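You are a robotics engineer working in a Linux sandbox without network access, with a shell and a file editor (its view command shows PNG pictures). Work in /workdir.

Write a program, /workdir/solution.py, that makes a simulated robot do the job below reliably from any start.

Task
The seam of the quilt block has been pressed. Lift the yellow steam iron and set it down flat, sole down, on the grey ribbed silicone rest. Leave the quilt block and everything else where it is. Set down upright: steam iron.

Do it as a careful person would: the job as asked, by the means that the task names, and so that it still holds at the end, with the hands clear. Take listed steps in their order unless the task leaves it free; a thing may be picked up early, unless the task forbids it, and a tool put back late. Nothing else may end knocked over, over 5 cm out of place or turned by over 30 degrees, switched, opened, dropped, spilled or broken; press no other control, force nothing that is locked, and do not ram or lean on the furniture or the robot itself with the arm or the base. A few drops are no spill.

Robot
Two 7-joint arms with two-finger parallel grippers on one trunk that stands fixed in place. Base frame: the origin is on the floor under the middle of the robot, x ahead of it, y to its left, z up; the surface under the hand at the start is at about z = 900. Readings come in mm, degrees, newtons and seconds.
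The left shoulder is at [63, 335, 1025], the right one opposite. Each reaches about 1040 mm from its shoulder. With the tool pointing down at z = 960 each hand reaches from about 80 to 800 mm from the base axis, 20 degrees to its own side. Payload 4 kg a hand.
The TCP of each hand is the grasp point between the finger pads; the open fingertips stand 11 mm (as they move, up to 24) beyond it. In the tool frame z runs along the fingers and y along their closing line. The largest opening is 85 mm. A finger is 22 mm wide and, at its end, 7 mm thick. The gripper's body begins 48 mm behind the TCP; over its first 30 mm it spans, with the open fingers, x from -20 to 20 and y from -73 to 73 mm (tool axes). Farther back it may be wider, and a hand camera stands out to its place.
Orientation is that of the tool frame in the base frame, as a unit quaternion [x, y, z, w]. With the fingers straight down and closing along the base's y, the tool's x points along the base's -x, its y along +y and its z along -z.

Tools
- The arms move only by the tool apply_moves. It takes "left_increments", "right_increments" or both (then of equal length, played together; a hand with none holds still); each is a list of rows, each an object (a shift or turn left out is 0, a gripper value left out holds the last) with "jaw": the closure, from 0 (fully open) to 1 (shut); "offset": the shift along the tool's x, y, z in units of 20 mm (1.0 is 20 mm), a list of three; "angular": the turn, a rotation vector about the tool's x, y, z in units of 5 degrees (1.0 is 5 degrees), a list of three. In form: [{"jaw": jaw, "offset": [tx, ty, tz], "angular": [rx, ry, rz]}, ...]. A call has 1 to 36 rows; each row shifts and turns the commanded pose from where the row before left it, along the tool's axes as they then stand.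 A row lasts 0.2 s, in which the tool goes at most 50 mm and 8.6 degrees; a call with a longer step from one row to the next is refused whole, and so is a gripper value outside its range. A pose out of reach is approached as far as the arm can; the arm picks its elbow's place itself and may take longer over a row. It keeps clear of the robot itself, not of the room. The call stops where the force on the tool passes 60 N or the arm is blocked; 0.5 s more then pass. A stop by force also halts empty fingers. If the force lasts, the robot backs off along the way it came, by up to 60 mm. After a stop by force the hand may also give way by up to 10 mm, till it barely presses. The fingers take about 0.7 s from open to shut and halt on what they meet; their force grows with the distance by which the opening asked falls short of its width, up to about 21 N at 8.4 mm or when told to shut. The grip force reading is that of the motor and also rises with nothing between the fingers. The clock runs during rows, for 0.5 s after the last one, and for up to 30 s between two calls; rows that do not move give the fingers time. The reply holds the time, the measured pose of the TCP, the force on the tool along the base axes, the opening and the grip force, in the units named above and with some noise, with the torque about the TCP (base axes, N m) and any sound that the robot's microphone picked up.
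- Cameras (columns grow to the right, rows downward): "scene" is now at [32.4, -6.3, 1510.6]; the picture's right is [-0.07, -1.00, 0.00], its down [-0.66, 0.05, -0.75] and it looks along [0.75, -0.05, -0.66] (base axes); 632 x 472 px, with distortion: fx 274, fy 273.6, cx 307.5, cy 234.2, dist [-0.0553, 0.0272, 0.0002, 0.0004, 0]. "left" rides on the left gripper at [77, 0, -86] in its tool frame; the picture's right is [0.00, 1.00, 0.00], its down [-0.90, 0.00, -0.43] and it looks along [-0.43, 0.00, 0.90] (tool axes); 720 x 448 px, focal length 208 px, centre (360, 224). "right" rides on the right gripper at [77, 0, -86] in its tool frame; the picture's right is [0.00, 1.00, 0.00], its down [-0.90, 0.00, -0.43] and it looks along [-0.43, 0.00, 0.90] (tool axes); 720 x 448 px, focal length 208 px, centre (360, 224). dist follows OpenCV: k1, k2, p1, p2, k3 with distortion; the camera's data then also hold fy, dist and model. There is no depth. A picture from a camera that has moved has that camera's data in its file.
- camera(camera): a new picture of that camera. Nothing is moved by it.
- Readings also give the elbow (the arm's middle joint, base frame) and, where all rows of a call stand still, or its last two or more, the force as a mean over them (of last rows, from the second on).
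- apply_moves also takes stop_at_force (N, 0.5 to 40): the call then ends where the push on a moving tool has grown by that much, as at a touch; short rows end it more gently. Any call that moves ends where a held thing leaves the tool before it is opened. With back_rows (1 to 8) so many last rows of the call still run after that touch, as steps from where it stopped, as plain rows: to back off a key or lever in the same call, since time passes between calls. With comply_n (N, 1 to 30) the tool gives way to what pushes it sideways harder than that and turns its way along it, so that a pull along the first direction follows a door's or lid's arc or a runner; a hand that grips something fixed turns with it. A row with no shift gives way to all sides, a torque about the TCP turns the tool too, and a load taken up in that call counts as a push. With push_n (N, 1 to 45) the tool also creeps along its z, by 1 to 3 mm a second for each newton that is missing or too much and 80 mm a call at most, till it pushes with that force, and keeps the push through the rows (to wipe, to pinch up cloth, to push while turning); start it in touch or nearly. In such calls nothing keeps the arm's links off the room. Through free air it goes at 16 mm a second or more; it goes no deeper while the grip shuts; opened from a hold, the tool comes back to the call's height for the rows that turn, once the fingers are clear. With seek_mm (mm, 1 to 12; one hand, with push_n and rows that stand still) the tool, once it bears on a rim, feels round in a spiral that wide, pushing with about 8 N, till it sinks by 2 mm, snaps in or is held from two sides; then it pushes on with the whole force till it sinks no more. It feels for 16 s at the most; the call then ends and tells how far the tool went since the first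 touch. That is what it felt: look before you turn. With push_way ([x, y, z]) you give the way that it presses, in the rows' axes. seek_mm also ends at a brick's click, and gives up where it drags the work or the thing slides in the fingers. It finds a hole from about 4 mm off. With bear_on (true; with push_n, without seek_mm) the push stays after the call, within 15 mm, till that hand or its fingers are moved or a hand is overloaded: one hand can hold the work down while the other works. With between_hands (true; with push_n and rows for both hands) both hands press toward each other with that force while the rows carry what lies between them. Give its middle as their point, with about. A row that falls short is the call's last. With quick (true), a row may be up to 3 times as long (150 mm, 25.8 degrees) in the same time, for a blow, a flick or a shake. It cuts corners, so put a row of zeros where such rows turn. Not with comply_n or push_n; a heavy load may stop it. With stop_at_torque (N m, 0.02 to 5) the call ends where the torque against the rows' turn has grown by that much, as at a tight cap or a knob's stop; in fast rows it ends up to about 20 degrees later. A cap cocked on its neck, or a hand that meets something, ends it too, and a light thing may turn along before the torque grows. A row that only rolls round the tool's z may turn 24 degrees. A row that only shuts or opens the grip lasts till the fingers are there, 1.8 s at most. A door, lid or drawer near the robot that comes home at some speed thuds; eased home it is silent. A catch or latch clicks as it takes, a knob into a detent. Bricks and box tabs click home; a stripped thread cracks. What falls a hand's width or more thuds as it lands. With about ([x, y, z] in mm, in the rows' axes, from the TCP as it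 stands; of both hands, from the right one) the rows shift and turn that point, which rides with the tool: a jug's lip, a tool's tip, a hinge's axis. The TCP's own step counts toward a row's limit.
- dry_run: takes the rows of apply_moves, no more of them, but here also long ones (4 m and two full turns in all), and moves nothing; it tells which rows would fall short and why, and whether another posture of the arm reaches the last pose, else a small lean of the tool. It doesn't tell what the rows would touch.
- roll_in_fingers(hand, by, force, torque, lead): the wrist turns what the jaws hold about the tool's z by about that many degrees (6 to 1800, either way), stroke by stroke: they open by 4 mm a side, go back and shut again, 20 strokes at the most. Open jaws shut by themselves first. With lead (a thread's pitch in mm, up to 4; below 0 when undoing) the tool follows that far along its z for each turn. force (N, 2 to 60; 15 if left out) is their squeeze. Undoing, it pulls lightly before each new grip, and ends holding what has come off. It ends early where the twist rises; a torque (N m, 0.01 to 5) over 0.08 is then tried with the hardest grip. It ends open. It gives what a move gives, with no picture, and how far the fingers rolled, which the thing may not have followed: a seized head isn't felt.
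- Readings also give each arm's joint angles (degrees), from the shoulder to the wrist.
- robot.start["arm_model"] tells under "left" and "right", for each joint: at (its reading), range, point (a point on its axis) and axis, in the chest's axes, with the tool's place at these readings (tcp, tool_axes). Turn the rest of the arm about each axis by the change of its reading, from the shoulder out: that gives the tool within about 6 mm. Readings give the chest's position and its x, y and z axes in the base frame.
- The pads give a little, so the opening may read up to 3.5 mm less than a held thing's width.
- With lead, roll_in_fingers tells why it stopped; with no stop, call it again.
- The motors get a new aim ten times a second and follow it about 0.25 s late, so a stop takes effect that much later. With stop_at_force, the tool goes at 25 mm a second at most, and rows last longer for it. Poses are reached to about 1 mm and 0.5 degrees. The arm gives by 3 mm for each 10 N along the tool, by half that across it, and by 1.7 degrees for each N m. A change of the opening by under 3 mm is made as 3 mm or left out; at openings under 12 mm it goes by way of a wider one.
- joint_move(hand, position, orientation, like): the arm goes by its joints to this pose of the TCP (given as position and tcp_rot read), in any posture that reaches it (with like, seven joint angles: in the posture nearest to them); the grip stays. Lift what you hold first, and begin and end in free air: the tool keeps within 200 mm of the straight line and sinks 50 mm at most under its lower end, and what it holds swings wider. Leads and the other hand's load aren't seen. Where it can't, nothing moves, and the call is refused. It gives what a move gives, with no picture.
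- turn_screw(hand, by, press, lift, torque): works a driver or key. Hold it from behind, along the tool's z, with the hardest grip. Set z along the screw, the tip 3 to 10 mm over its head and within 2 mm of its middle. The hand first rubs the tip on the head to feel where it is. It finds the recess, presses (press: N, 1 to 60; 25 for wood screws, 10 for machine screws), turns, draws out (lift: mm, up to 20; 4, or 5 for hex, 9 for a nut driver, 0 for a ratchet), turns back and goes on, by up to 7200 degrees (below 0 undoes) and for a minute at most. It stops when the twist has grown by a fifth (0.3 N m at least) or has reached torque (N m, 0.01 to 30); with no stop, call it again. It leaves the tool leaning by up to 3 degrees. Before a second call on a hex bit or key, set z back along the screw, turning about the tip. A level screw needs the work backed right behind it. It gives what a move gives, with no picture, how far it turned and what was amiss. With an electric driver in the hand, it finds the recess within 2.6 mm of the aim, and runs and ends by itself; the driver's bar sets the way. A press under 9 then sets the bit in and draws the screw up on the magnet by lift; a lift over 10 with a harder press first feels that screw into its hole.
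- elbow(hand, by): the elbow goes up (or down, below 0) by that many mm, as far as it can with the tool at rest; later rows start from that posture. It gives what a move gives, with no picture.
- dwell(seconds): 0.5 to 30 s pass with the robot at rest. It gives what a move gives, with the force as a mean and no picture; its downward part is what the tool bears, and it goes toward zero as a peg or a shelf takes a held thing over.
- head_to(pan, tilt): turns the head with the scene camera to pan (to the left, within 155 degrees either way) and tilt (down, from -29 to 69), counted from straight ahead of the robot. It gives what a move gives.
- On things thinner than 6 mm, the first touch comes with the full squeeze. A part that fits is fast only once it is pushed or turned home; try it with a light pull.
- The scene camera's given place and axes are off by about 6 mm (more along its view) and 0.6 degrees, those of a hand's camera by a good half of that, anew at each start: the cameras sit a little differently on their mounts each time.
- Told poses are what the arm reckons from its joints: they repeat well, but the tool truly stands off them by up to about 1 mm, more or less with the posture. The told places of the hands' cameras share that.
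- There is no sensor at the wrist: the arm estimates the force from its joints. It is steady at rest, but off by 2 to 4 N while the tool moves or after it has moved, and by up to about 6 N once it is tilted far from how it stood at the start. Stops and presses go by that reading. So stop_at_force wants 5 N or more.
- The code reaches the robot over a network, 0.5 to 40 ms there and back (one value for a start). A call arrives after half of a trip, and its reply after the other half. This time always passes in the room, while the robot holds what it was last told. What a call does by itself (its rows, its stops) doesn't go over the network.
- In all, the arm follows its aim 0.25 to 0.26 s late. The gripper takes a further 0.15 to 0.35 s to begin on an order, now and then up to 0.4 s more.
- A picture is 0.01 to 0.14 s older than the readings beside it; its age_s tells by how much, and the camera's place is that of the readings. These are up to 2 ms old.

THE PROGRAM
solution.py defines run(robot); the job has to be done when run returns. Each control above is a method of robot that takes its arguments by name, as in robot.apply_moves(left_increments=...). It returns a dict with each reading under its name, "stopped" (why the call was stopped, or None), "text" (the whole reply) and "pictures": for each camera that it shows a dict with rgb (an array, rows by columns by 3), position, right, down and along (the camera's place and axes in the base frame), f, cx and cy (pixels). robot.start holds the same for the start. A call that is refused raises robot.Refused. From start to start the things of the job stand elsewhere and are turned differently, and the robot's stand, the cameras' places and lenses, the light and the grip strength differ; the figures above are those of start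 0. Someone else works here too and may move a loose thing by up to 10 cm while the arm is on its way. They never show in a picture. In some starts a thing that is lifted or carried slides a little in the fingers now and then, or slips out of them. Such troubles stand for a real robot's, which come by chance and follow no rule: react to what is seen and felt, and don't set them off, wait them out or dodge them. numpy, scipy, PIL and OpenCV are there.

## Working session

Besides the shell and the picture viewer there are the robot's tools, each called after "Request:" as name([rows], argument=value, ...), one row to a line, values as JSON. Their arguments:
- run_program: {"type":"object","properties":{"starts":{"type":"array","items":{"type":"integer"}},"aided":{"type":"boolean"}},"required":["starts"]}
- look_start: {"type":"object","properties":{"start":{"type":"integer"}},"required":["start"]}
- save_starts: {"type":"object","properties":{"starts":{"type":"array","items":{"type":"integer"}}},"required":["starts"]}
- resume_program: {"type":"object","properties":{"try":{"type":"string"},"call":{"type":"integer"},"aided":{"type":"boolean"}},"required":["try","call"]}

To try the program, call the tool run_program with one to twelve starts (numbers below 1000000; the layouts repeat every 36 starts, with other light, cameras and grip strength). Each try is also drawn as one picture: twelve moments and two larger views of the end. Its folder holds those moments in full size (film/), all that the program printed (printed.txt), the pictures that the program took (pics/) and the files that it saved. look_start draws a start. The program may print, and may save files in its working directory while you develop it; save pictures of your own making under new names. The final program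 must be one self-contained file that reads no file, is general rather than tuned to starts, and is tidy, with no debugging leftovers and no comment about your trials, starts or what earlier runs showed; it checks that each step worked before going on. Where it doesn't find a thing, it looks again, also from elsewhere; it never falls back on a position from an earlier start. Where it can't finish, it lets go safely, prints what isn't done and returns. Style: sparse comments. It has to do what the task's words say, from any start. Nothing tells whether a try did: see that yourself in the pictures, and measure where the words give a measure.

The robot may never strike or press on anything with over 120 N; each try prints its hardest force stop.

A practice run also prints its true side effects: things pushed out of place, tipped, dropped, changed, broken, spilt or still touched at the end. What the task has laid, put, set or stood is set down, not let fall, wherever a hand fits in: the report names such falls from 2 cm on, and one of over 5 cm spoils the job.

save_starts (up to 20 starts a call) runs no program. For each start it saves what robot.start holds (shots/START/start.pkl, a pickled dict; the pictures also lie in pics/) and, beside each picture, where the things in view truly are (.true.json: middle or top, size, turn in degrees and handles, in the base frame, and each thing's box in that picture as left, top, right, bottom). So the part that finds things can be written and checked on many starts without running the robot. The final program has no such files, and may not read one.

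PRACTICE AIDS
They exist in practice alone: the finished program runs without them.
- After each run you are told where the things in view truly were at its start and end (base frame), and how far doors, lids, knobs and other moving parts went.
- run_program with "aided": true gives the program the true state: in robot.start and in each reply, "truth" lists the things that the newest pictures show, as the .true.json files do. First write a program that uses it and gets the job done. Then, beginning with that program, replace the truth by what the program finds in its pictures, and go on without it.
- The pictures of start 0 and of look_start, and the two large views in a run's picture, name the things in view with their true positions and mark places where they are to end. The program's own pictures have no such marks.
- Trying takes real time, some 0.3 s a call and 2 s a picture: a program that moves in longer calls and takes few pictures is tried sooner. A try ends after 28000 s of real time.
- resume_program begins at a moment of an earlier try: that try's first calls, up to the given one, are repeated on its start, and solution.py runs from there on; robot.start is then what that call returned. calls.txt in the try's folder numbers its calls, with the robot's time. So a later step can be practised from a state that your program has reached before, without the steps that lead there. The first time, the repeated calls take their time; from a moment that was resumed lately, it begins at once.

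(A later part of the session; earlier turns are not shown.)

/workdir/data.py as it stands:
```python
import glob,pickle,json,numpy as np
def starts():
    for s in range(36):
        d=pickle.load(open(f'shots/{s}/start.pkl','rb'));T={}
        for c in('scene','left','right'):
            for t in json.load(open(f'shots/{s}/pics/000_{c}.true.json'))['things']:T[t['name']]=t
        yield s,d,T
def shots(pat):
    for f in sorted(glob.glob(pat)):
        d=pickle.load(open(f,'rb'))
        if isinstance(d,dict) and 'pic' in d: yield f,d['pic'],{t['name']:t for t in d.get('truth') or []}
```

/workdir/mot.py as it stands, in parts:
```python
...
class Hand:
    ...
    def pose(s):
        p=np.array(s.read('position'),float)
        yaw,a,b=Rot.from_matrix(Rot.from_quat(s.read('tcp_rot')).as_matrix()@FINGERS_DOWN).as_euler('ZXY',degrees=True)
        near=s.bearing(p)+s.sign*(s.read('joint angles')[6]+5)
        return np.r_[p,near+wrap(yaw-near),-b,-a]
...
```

```bash
cd /workdir && cat > p_vision.py <<'EOF'
"""Lift the steam iron off the quilt block and set it down flat on its silicone rest.

Lengths are mm, angles degrees. A pose is (x, y, z, yaw, pitch, roll); that of the iron is
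taken at the middle of its handle, so a hand with the iron's pose grips it from straight above.
"""
import cv2
import numpy as np
from scipy.optimize import least_squares
from scipy.spatial.transform import Rotation

TABLE_Z = 900.0
REST_Z = TABLE_Z + 6
REST_HALF = np.array([150.0, 72.5])

# The iron in its own axes (to the nose, to the left, up from the sole).
GRIP = np.array([-19.0, 0, 126])
NOSE, HEEL = np.array([148.0, 0, 0]), np.array([-118.0, 0, 0])
MIDDLE = np.array([6.0, 0, 0])

# Left halves of its convex parts, each with how yellow it looks.
YELLOW, BEIGE, WHITE = 255, 76, 0
BODY = [
    (YELLOW, [(147, 0, 13), (127, 17, 14), (95, 34, 14), (56, 47, 14), (10, 56, 13), (-52, 59, 13),
              (-109, 50, 14), (-142, 39, 12), (-147, 0, 19), (-145, 28, 59), (-148, 0, 65),
              (-61, 0, 78), (46, 0, 80), (108, 12, 68), (-51, 51, 53), (39, 44, 45)]),
    (BEIGE, [(-79, 54, 46), (-30, 54, 42), (29, 50, 41), (71, 38, 44), (42, 10, 76), (-51, 8, 77),
             (-10, 43, 57)])]
POST_AND_DIAL = [
    (YELLOW, [(-140, 29, 54), (-104, 35, 62), (-97, 21, 128), (-108, 21, 142), (-142, 22, 135),
              (-149, 7, 132)]),
    (WHITE, [(-146, 0, 144), (-139, 16, 145), (-124, 20, 149), (-110, 16, 151), (-106, 0, 153),
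             (-105, 10, 144), (-123, 20, 141), (-140, 10, 141)])]
HANDLE = [
    (YELLOW, [(-102, 12, 117), (-102, 16, 132), (-40, 15, 126), (45, 12, 116), (45, 13, 128),
              (-40, 6, 137)]),
    (YELLOW, [(14, 17, 128), (47, 22, 128), (69, 16, 115), (82, 19, 65), (61, 16, 77), (40, 18, 112)]),
    (BEIGE, [(-88, 14, 137), (-88, 5, 140), (-30, 11, 135), (-30, 3, 138), (16, 13, 134), (14, 6, 136)]),
    (WHITE, [(50, 16, 133), (60, 16, 126)]),
    (WHITE, [(20, 16, 142), (25, 20, 142), (37, 16, 139), (21, 19, 133), (36, 18, 134)])]
FILLER_LID = [
    (WHITE, [(77, 0, 113), (78, 17, 111), (92, 24, 109), (110, 16, 104), (113, 0, 102), (113, 7, 74),
             (98, 21, 78), (78, 14, 76)])]
MIRROR = np.array([1, -1, 1])
UP = np.array([0.0, 0, 1])


def heading(angle):
    return np.array([np.cos(np.radians(angle)), np.sin(np.radians(angle)), 0.0])


def wrap(angle, period=360):
    return (angle + period / 2) % period - period / 2


def turn_of(pose):
    return Rotation.from_euler('ZXY', [pose[3], -pose[5], -pose[4]], degrees=True).as_matrix()


def point_of(iron, point):
    return iron[:3] + turn_of(iron) @ (point - GRIP)


def plane_grid(xs, ys, z):
    x, y = np.meshgrid(xs, ys)
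    return np.dstack([x, y, np.full(x.shape, z)])


class Picture:
    """A white-balanced picture that is read at points of the room."""

    def __init__(self, data):
        self.data = data
        self.eye = np.array(data['position'], float)
        self.error = 8.0 if 'dist' in data else 3.0
        rgb = cv2.GaussianBlur(data['rgb'].astype(np.float32), (0, 0), 0.6)
        some = rgb.reshape(-1, 3)[::7]
        top = some.max(1)
        pale = (top < 250) & (some.min(1) > 0.7 * top)
        pale &= top >= np.median(top[pale])
        cast = np.median(some[pale] / some[pale].mean(1, keepdims=True), 0)
        red, green, blue = (rgb / cast).astype(np.float32).transpose(2, 0, 1)
        white = np.float32(np.percentile(green, 85))
        self.warmth = (red - blue) / (red + 8)
        self.hue = (green - blue) / np.maximum(red - blue, 1)
        self.yellow = np.clip((self.warmth - 0.1) / 0.35, 0, 1) * np.clip((self.hue - 0.44) / 0.08, 0, 1)
        self.light = green / white
        self.unhidden = (cv2.erode(red, np.ones((3, 3))) > 0.27 * white).astype(np.float32)

    def read(self, layer, points):
        d = self.data
        ray = points - self.eye
        depth = np.maximum(ray @ d['along'], 1e-3)
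        x, y = np.clip(ray @ d['right'] / depth, -3, 3), np.clip(ray @ d['down'] / depth, -3, 3)
        k1, k2, p1, p2, k3 = d.get('dist', [0] * 5)
        r = x * x + y * y
        gain = 1 + k1 * r + k2 * r ** 2 + k3 * r ** 3
        column = d['f'] * (x * gain + 2 * p1 * x * y + p2 * (r + 2 * x * x)) + d['cx'] - 0.5
        row = d.get('fy', d['f']) * (y * gain + p1 * (r + 2 * y * y) + 2 * p2 * x * y) + d['cy'] - 0.5
        return cv2.remap(layer, column.astype(np.float32), row.astype(np.float32), cv2.INTER_LINEAR)


class IronView:
    """The part of a picture round a pose of the iron, to be compared with a painting of it."""
    SIZE = 220

    def __init__(self, picture, iron):
        self.eye = picture.eye
        sight = point_of(iron, 70 * UP) - self.eye
        distance = np.linalg.norm(sight)
        right = np.cross(picture.data['down'], sight)
        self.axes = np.array([v / np.linalg.norm(v) for v in (right, np.cross(sight, right), sight)])
        self.focal = np.sqrt(max(distance ** 2 - 1e4, 1e4)) / 2
        ticks = (np.arange(self.SIZE) - (self.SIZE - 1) / 2) / self.focal
        points = self.eye + 100 * plane_grid(ticks, ticks, 1.0) @ self.axes
        self.yellow = picture.read(picture.yellow, points)
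        self.unhidden = picture.read(picture.unhidden, points)

    def paint(self, iron):
        turn = turn_of(iron)
        eye = turn.T @ (self.eye - iron[:3]) + GRIP
        far_side = MIRROR ** int(eye[1] > 0)
        parts = [(tint, half * side) for side in (far_side, far_side * MIRROR) for tint, half in BODY]
        for group in sorted((POST_AND_DIAL, HANDLE, FILLER_LID),
                            key=lambda group: -abs(np.mean(group[0][1], 0)[0] - eye[0])):
            parts += [(tint, np.vstack([half, half * MIRROR])) for tint, half in group]
        canvas = np.zeros((2 * self.SIZE, 2 * self.SIZE), np.uint8)
        for tint, corners in parts:
            seen = (corners - eye) @ (self.axes @ turn).T
            pixels = seen[:, :2] / np.maximum(seen[:, 2:], 5) * 2 * self.focal + self.SIZE - 0.5
            cv2.fillConvexPoly(canvas, cv2.convexHull((pixels * 16).astype(np.int32)), tint, cv2.LINE_AA, 4)
        return cv2.resize(canvas, (self.SIZE, self.SIZE), interpolation=cv2.INTER_AREA) / np.float32(255)

    def misfit(self, iron, blur):
        stride = int(blur)
        difference = (self.paint(iron) - self.yellow) * self.unhidden
        return cv2.GaussianBlur(difference, (0, 0), blur)[::stride, ::stride].ravel()

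    def fit(self, guess, doubt, blurs):
        iron, prior = guess.copy(), 1 / np.array(doubt, float) ** 2
        for blur in blurs:
            steps = blur * np.array([0.5, 0.5, 0.5, 0.3, 0.3, 0.5])
            for _ in range(7):
                misfit = self.misfit(iron, blur)
                slopes = np.array([(self.misfit(iron + d, blur) - self.misfit(iron - d, blur)) / (2 * d.sum())
                                   for d in np.diag(steps)])
                weighted = slopes * int(blur) ** 2 / (1 + (misfit / 0.3) ** 2)
                change = np.linalg.solve(weighted @ slopes.T + np.diag(prior),
                                         weighted @ misfit + prior * (iron - guess))
                iron -= change
                if np.abs(change / steps).max() < 0.15:
                    break
        return iron

    def likeness(self, iron):
        painted = self.paint(iron)
        judged = (cv2.dilate(painted, np.ones((13, 13))) > 0.1) & (self.unhidden > 0.5)
        if painted[judged].sum() < 0.25 * painted.sum() or self.yellow[judged].std() < 0.05:
            return 0.0
        return np.corrcoef(painted[judged], self.yellow[judged])[0, 1]


def track_iron(picture, guess, doubt=(10, 10, 10, 5, 5, 3)):
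    """The iron's pose if the picture shows it near the guess, else None."""
    iron = IronView(picture, guess).fit(guess, doubt, (6, 3))
    view = IronView(picture, iron)
    iron = view.fit(iron, doubt, (1.5,))
    return iron if view.likeness(iron) > 0.75 else None


def search_iron(picture):
    """The iron's pose, wherever it stands on the table, else None."""
    grid = plane_grid(np.arange(150, 1150, 5.0), np.arange(-700, 700, 5.0), TABLE_Z + 80)
    yellow = picture.read(picture.yellow * (picture.hue > 0.54) * picture.unhidden, grid)
    blobs = cv2.GaussianBlur(yellow, (0, 0), 14) - cv2.GaussianBlur(yellow, (0, 0), 35)
    for _ in range(4):
        row, column = np.unravel_index(blobs.argmax(), blobs.shape)
        cv2.circle(blobs, (int(column), int(row)), 30, -1, -1)
        guesses = [np.r_[grid[row, column] + 60 * UP, yaw, 0, 0] for yaw in range(-150, 210, 30)]
        view = IronView(picture, guesses[0])
        fits = [view.fit(guess, (20, 20, 3, 10, 0.5, 0.5), (10, 5)) for guess in guesses]
        iron = track_iron(picture, max(fits, key=view.likeness))
        if iron is not None:
            return iron
    return None


def rest_points(rest, along, across):
    return (np.r_[rest[:2], REST_Z] + along[..., None] * heading(rest[2])
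            + across[..., None] * heading(rest[2] + 90))


def mat_and_table(picture, points):
    """How much the points look like the dark grey mat, and like the bare table."""
    light, grey = picture.read(picture.light, points), np.abs(picture.read(picture.warmth, points)) < 0.13
    light = light / max(np.percentile(light, 85), 0.3)
    return grey * (light > 0.24) * np.clip((0.76 - light) / 0.1, 0, 1), grey * np.clip((light - 0.7) / 0.1, 0, 1)


def search_rest(pictures, centre, radius):
    """The likeliest (x, y, yaw) of a dark mat with bare table round it."""
    ticks = np.arange(-radius - 190, radius + 191, 5.0)
    grid = plane_grid(centre[0] + ticks, centre[1] + ticks, REST_Z)
    mat, table = np.sum([mat_and_table(picture, grid) for picture in pictures], 0).astype(np.float32)
    local = plane_grid(np.arange(-190, 191, 5.0), np.arange(-190, 191, 5.0), 0.0)
    best, rest = -np.inf, None
    for yaw in range(-180, 0, 3):
        out = np.maximum(np.abs(local @ heading(yaw)) - REST_HALF[0], np.abs(local @ heading(yaw + 90)) - REST_HALF[1])
        rim = np.where(np.abs(out) < 20, -np.sign(out), 0).astype(np.float32)
        score = (cv2.matchTemplate(mat, rim + np.float32(0.2) * (out < 0) - (out > 0) * np.abs(rim), cv2.TM_CCORR)
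                 - cv2.matchTemplate(table, (out < 0) + np.float32(0.3) * rim, cv2.TM_CCORR))
        row, column = np.unravel_index(score.argmax(), score.shape)
        if score[row, column] > best:
            best, rest = score[row, column], np.r_[grid[row + 38, column + 38, :2], yaw]
    return rest


def rest_edges(picture, rest):
    """Points (x, y, side) near the outline of the rest where mat meets table."""
    found, depth = [], np.arange(-24.0, 25)
    for side, (axis, sign) in enumerate([(0, 1), (0, -1), (1, 1), (1, -1)]):
        span = REST_HALF[1 - axis] - 20
        outward, sideways = np.meshgrid(sign * (REST_HALF[axis] + depth), np.arange(-span, span, 5))
        points = rest_points(rest, *((outward, sideways) if axis == 0 else (sideways, outward)))
        light, warmth = picture.read(picture.light, points), picture.read(picture.warmth, points)
        for line, level, warm in zip(points, light, warmth):
            rise = level[10:] - level[:-10]
            at = int(rise.argmax())
            inner, outer = level[at], level[at + 10]
            if outer > 0.55 and 0.25 < inner / outer < 0.8 and np.abs(warm[at:at + 11]).max() < 0.15:
                share = np.clip((level[at:at + 11] - inner) / (outer - inner), 0, 1)
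                x, y, _ = line[at] + (line[1] - line[0]) * (10.5 - share.sum())
                found.append((x, y, side))
    return np.array(found).reshape(-1, 3)


def find_rest(pictures, centre, radius):
    """The rest's (x, y, yaw), its yaw pointing to the robot's right, else None."""
    rest = search_rest(pictures, centre, radius)
    edges = [rest_edges(picture, rest) for picture in pictures]
    owner = np.concatenate([np.full(len(points), i) for i, points in enumerate(edges)])
    points, sides = np.vstack(edges)[:, :2], np.vstack(edges)[:, 2].astype(int)
    errors = np.array([[picture.error] for picture in pictures])

    def misfit(values):
        shifts = values[3:].reshape(-1, 2)
        normals = np.array([heading(values[2] + a)[:2] for a in (0, 180, 90, 270)])[sides]
        gaps = ((points - shifts[owner] - values[:2]) * normals).sum(1) - REST_HALF[sides // 2]
        return np.r_[gaps, (shifts / errors).ravel()]

    fit = least_squares(misfit, np.r_[rest, np.zeros(2 * len(pictures))], loss='soft_l1').x
    fit = least_squares(misfit, fit, loss='cauchy', f_scale=1.5).x
    close = np.abs(misfit(fit)[:len(sides)]) < 3
    enough = (close & (sides < 2)).sum() >= 8 and (close & (sides >= 2)).sum() >= 22
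    print('   rest', np.bincount(sides[close], minlength=4), len(sides), fit[3:].round(1)) #DEBUG
    return fit[:3] if enough else None
EOF
cat > t2.py <<'EOF'
from p_vision import *
from data import *
import sys,time,io,contextlib
def resterr(r,T):
    t=T['silicone iron rest'];d=r[:2]-t['centre'][:2];return np.r_[d,wrap(r[2]-t['yaw']-90,180)].round(1)
def truepose(T):
    t=T['steam iron'];c=np.array(t['centre'],float);p=np.r_[c,t['yaw'],0,0]
    if t['tilt']>0:
        d=np.array(t['handles'][0])-c;u=heading(p[3])
        p[4]=np.degrees(np.arctan2(-d@u,d[2]))-30;p[5]=np.degrees(np.arcsin(d@[-u[1],u[0],0]/58))
    p[:3]=c+turn_of(p)@(GRIP-[0,0,71]);return p
if __name__=='__main__':
  for s,d,T in starts():
    P=Picture(d['pictures']['scene']);t0=time.time()
    o=io.StringIO()
    with contextlib.redirect_stdout(o): r=find_rest([P],(450,50),450)
    t1=time.time();i=search_iron(P)
    print(s,o.getvalue().strip(),None if r is None else resterr(r,T),None if i is None else ((i-truepose(T)).round(0),round(IronView(P,i).likeness(i),2)),round(t1-t0,1),round(time.time()-t1,1))
EOF
python t2.py
```

```text
0 rest [21 21 52 52] 146 [-0.  0.] [-10.4  -2.   -0.5] (array([ 1., -4., -4., -0., -0., -0.]), np.float64(0.91)) 0.3 3.8
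1 rest [21  0 52 52] 146 [ 0. -0.] [-6.4 -1.9  0.1] (array([ 8., -3., -9., -0., -0., -0.]), np.float64(0.89)) 0.3 3.3
2 rest [21 21 52 52] 146 [ 0. -0.] [-14.3   8.3  -0.7] (array([-5.,  6., -5.,  0.,  1., -0.]), np.float64(0.92)) 0.6 5.0
3 rest [21  0 26 23] 146 [-0. -0.] [  5.3 -10.4   2. ] (array([ 3., -9., 16., -0.,  0.,  1.]), np.float64(0.91)) 0.4 5.4
4 rest [21 21 52 52] 146 [0. 0.] [-7.5 -2.   0.5] (array([ 3.,  4., -2.,  0., -0., -0.]), np.float64(0.91)) 0.5 6.0
5 rest [21 21 52 52] 146 [-0.  0.] [-4.1 -9.  -0. ] (array([  7., -15.,  -8.,  -1.,  -0.,   0.]), np.float64(0.92)) 0.5 4.0
6 rest [21 21 52 46] 143 [0. 0.] [  1.  -10.8   0.2] (array([ 20., -12.,  -9.,   0.,   0.,   0.]), np.float64(0.87)) 0.6 5.8
7 rest [21 21 52 52] 146 [-0.  0.] [-16.1   6.5   0.8] (array([  1.,  12., -15.,   1.,   0.,  -0.]), np.float64(0.88)) 0.6 5.6
8 rest [19 21 52 16] 111 [ 0. -0.] [ 1.6 -3.1  0.7] None 0.3 22.2
9 rest [20 21 52 37] 131 [0. 0.] [-11.6   3.2   0.6] (array([ 17.,   7., -14.,  -1.,  -1.,  -1.]), np.float64(0.77)) 0.3 8.6
10 rest [ 0 21 52 52] 146 [ 0. -0.] [-8.8  2.9  0.6] (array([ 14.,  14., -13.,   1.,   0.,  -0.]), np.float64(0.89)) 0.3 4.6
11 rest [21 21 52 52] 146 [0. 0.] [ 10.1 -10.6   0.3] (array([19., -9.,  3., -0.,  0.,  1.]), np.float64(0.91)) 0.5 3.7
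12 rest [21 21 52 52] 146 [-0.  0.] [-12.6  -0.6  -0.4] (array([  7.,  -6., -14.,  -0.,   1.,  -1.]), np.float64(0.85)) 0.3 3.7
13 rest [21 21 52 49] 143 [ 0. -0.] [-2.5  1.3 -0.4] (array([ 6.,  0., -7., -0., -0., -0.]), np.float64(0.94)) 0.3 9.0
14 rest [21 21 52 35] 129 [-0. -0.] [-14.8  -2.6   0.5] (array([-6.,  1., -4.,  0., -0.,  0.]), np.float64(0.91)) 0.3 3.7
15 rest [21 21 52 44] 138 [ 0. -0.] [-5.1 -1.1 -1.1] (array([ 6., -5., -2., -0.,  0., -0.]), np.float64(0.91)) 0.3 3.2
16 rest [ 0 21 52 52] 146 [-0. -0.] [-7.4 -5.9 -0.5] (array([  9.,  -9., -18.,  -0.,   1.,   0.]), np.float64(0.92)) 0.2 3.0
17 rest [21 12 52 40] 128 [-0.  0.] [-6.7 -4.5 -1. ] (array([  6.,  -9., -10.,  -0.,   0.,  -0.]), np.float64(0.92)) 0.3 3.5
18 rest [21 21 47 52] 146 [-0. -0.] [-4.5 -9.  -0.7] (array([ 7., -9., -7., -0., -0., -0.]), np.float64(0.9)) 0.3 5.5
19 rest [15 21 52 36] 126 [-0. -0.] [-7.2 -0.   0.3] (array([ 7.,  8., -8.,  0., -0.,  0.]), np.float64(0.92)) 0.6 5.5
20 rest [21 21 51 52] 146 [-0.  0.] [-2.9  2.1 -0.3] (array([ 4.,  0.,  2., -0.,  0.,  0.]), np.float64(0.89)) 0.6 7.2
21 rest [21 20 52 52] 146 [-0. -0.] [ 1.8 -1.3 -0.1] (array([15.,  4., -6.,  1.,  0.,  1.]), np.float64(0.88)) 0.4 3.4
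22 rest [ 0 21 30 24] 146 [-0. -0.] [-3.8  7.2  0.7] (array([-3.,  2., 10., -0.,  0., -0.]), np.float64(0.92)) 0.6 3.9
23 rest [21 21 52 52] 146 [ 0. -0.] [ -1.7 -11.5  -1. ] (array([ 14., -19., -11.,  -1.,  -0.,  -0.]), np.float64(0.91)) 0.3 3.8
24 rest [21 21 52 52] 146 [-0. -0.] [-1.8  0.5  0.3] (array([ 5.,  5.,  2., -0., -0.,  0.]), np.float64(0.92)) 0.3 3.9
25 rest [ 9 21 52 41] 133 [-0.  0.] [-5.7  0.8  0.4] (array([ 5., -3., -1.,  0.,  1., -1.]), np.float64(0.86)) 0.3 3.9
26 rest [21 21 52 52] 146 [-0. -0.] [-8.   5.2 -0.2] (array([ 12.,   6., -15.,  -2.,   3.,  -3.]), np.float64(0.79)) 0.4 4.2
27 rest [21 21 45 52] 146 [0. 0.] [ 5.8  1.3 -0.5] None 0.3 17.2
28 rest [21 16 52 39] 128 [-0.  0.] [-13.5  -1.3  -0.3] (array([-4., -6., -7., -1.,  1.,  1.]), np.float64(0.87)) 0.3 3.7
29 rest [21 21 52 52] 146 [-0. -0.] [-16.7   0.7   0.3] (array([ -3.,  -1., -11.,  -0.,  -0.,  -1.]), np.float64(0.91)) 0.2 3.1
30 rest [19 21 52 49] 143 [-0. -0.] [ 3.5 13.1  0.2] (array([18., 11., -3.,  1.,  2., -1.]), np.float64(0.85)) 0.2 7.7
31 rest [21 13 52 39] 125 [-0.  0.] [-11.4 -10.   -0.9] (array([ -4., -15., -10.,  -1.,  -0.,  -0.]), np.float64(0.9)) 0.3 3.5
32 rest [21 21 52 52] 146 [-0.  0.] [ 1.4 -3.8  0.8] (array([10., -1., -2., -0., -0.,  1.]), np.float64(0.92)) 0.3 3.4
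33 rest [21 21 52 52] 146 [0. 0.] [ -3.9 -13.4  -0.2] None 0.3 16.6
34 rest [21 21 52 52] 146 [ 0. -0.] [  7.9 -13.6   0.3] (array([ 19., -15.,   0.,  -1.,   0.,   1.]), np.float64(0.91)) 0.4 4.0
35 rest [21 20 52 38] 134 [-0.  0.] [ 2.   0.7 -0.9] (array([ 36.,  -0., -16.,  -1.,   1.,  -1.]), np.float64(0.76)) 0.3 5.0
```

```bash
cd /workdir && python - <<'EOF'
s=open('p_vision.py').read()
s=s.replace("MIDDLE = np.array([6.0, 0, 0])","MIDDLE = np.array([12.0, 0, 0])")
a=s.index("def rest_points");b=s.index("def mat_and_table")
s=s[:a]+s[b:]
a=s.index("def rest_edges")
s=s[:a]+'''def rest_edges(picture, rest):
    """Points (x, y, side) near the outline of the rest where mat meets table."""
    found = []
    for side in range(4):
        normal, tangent = heading(rest[2] + 90 * side), heading(rest[2] + 90 * side + 90)
        middle = np.r_[rest[:2], REST_Z] + REST_HALF[side % 2] * normal
        if (picture.eye - middle) @ normal > 0:
            middle[2] = TABLE_Z
        span = REST_HALF[1 - side % 2] - 20
        points = middle + plane_grid(np.arange(-24.0, 25), np.arange(-span, span, 5), 0.0) @ [normal, tangent, UP]
        light, warmth = picture.read(picture.light, points), picture.read(picture.warmth, points)
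        for line, level, warm in zip(points, light, warmth):
            at = int(np.argmax(level[10:] - level[:-10]))
            inner, outer = level[at], level[at + 10]
            if outer > 0.55 and 0.25 < inner / outer < 0.8 and np.abs(warm[at:at + 11]).max() < 0.15:
                share = np.clip((level[at:at + 11] - inner) / (outer - inner), 0, 1)
                x, y, _ = line[at] + normal * (10.5 - share.sum())
                found.append((x, y, side))
    return np.array(found).reshape(-1, 3)


def find_rest(pictures, centre, radius):
    """The rest's (x, y, yaw), its yaw pointing to the robot's right, else None."""
    rest = search_rest(pictures, centre, radius)
    edges = [rest_edges(picture, rest) for picture in pictures]
    owner = np.concatenate([np.full(len(points), i) for i, points in enumerate(edges)])
    points, sides = np.vstack(edges)[:, :2], np.vstack(edges)[:, 2].astype(int)
    doubts = np.array([(picture.error, picture.error, 0.008) for picture in pictures])

    def misfit(values):
        # Each camera may see the table a little shifted and scaled.
        errors = (values[3:].reshape(-1, 3) * doubts)[owner]
        normals = np.array([heading(values[2] + 90 * side)[:2] for side in range(4)])[sides]
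        outward = ((points - errors[:, :2] - values[:2]) * normals).sum(1)
        return np.r_[outward - REST_HALF[sides % 2] * (1 + errors[:, 2]), values[3:]]

    fit = least_squares(misfit, np.r_[rest, np.zeros(doubts.size)], loss='soft_l1').x
    fit = least_squares(misfit, fit, loss='cauchy', f_scale=2).x
    close = sides[np.abs(misfit(fit)[:len(sides)]) < 3]
    log('   rest', np.bincount(close, minlength=4), len(sides), fit[3:].round(1)) #DEBUG
    return fit[:3] if (close % 2 == 0).sum() >= 8 and (close % 2 == 1).sum() >= 22 else None
'''
open('p_vision.py','w').write(s)
s=open('t2.py').read().replace("from data import *","from data import *\nimport p_vision;p_vision.log=print")
open('t2.py','w').write(s)
EOF
cat > t3.py <<'EOF'
from t2 import *
E=[]
p_vision.log=lambda *a:0
for s,d,T in starts():
    E.append(np.r_[resterr(find_rest([Picture(d['pictures']['scene'])],(450,50),450),T),d['left_position'],d['right_position']])
print(np.mean(E,0).round(1),np.std(E,0).round(1),np.min(E,0),np.max(E,0),sep='\n')
p_vision.log=lambda *a:print(*a,end=' ')
for r in('011_start0','011_start13'):
    L={f.split('/')[-1][3:-4]:(Picture(P),T) for f,P,T in shots(f'runs/{r}/*.pkl')}
    for names in(['c_left'],['c_scene'],['c_left','c_scene'],['e_left'],['e_scene'],['e_left','e_scene'],['end_left'],['end_scene'],['end_left','end_scene']):
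        T=L[names[-1]][1];c=np.array(T['silicone iron rest']['centre'])+[40,-50,0]
        x=find_rest([L[n][0] for n in names],c,130);print(names,None if x is None else resterr(x,T))
EOF
python t3.py
```

```text
[-3.2000e+00 -1.7000e+00 -1.0000e-01  3.8020e+02  1.5590e+02  1.1681e+03
  3.7470e+02 -1.7810e+02  1.1657e+03]
[ 6.9  6.1  0.5 42.1 44.5 34.7 40.7 80.7 32.7]
[-1.5400e+01 -1.3200e+01 -1.0000e+00  3.1380e+02  4.8400e+01  1.1245e+03
  3.0600e+02 -5.3800e+02  1.1247e+03]
[ 1.2000e+01  1.3300e+01  8.0000e-01  4.4940e+02  2.3520e+02  1.2381e+03
  4.4730e+02 -8.3300e+01  1.2356e+03]
   rest [21 52 21 52] 146 [-0.   0.  -0.5] ['c_left'] [-6.8 -1.6 -0.2]
   rest [21 52 21 52] 146 [ 0.   0.  -0.5] ['c_scene'] [-7.4 -2.6 -0.6]
   rest [ 42 104  42 104] 292 [ 0.   0.  -0.5 -0.1 -0.1 -0.5] ['c_left', 'c_scene'] [-6.9 -1.7 -0.4]
   rest [ 6  2 21 52] 83 [-0.  -0.  -0.5] ['e_left'] [-6.2 -2.1 -0.3]
   rest [21  3 12 52] 91 [ 0.   0.  -0.4] ['e_scene'] [-6.1 -2.5 -0.8]
   rest [ 28   5  33 104] 175 [-0.   0.  -0.3  0.  -0.  -0.3] ['e_left', 'e_scene'] [-6.1 -2.2 -0.5]
   rest [ 8  0 14 51] 93 [-0.  -0.   4.2] ['end_left'] [-4.5  4.5 -0.4]
   rest [21  2  5 52] 88 [-0.   0.   0.2] ['end_scene'] [-6.  -2.  -0.6]
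   rest [ 29  17   9 104] 180 [-0.   0.  -0.1  0.  -0.1  0.3] ['end_left', 'end_scene'] [-6.2 -1.4 -0.4]
   rest [21 52 21 47] 141 [ 0.   0.  -0.6] ['c_left'] [-5.7  7.8  0.2]
   rest [21 52 21 50] 144 [ 0.   0.  -0.9] ['c_scene'] [ 1.1  3.6 -0.1]
   rest [ 42 104  42  97] 285 [-0.2  0.2 -0.7  0.7 -0.5 -0.9] ['c_left', 'c_scene'] [-4.9  7.3  0.1]
   rest [ 0 48 21  1] 74 [0.  0.  8.9] ['e_left'] [-7.6 -4.9  0.1]
   rest [21  1 11 37] 87 [-0.   0.  -0.3] ['e_scene'] [1.9 3.9 0.4]
   rest [21 50 31 51] 166 [-0.3 -0.3  8.6  1.2  1.  -0.4] ['e_left', 'e_scene'] [-6.6 -3.6 -0. ]
   rest [ 5 42 21 30] 107 [-0.   0.  -0.8] ['end_left'] [-5.3  6.8  0.2]
   rest [13  1  8 48] 76 [ 0.  -0.  -0.8] ['end_scene'] [ 2.6  3.1 -0.4]
   rest [18 44 28 83] 186 [-0.3  0.1 -0.9  0.8 -0.4 -0.6] ['end_left', 'end_scene'] [-4.2  6.6 -0.2]
```

```bash
cd /workdir && cat > t4.py <<'EOF'
from t2 import *
def show(P,T,r=None):
    t=T['silicone iron rest'];c=np.array(t['centre']);
    if r is None:r=np.r_[c[:2],(t['yaw']+90)%180-180]
    g=plane_grid(c[0]+np.arange(-130,130,.8),c[1]+np.arange(-200,200,.8),REST_Z)
    im=P.read(P.data['rgb'],g).copy()
    for x,y,s in rest_edges(P,r): cv2.circle(im,(int((x-c[0]+130)/.8),int((y-c[1]+200)/.8)),2,(255,0,0),-1)
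    return im
if __name__=='__main__':
  ims=[show(Picture(P),T) for r in('011_start0','011_start13') for n in('09','08','13','14','10') for f,P,T in shots(f'runs/{r}/{n}*.pkl')]
  cv2.imwrite('pics/a.png',np.vstack([np.hstack(ims[:5]),np.hstack(ims[5:])])[...,::-1])
EOF
python t4.py
```

```text
(no output)
```

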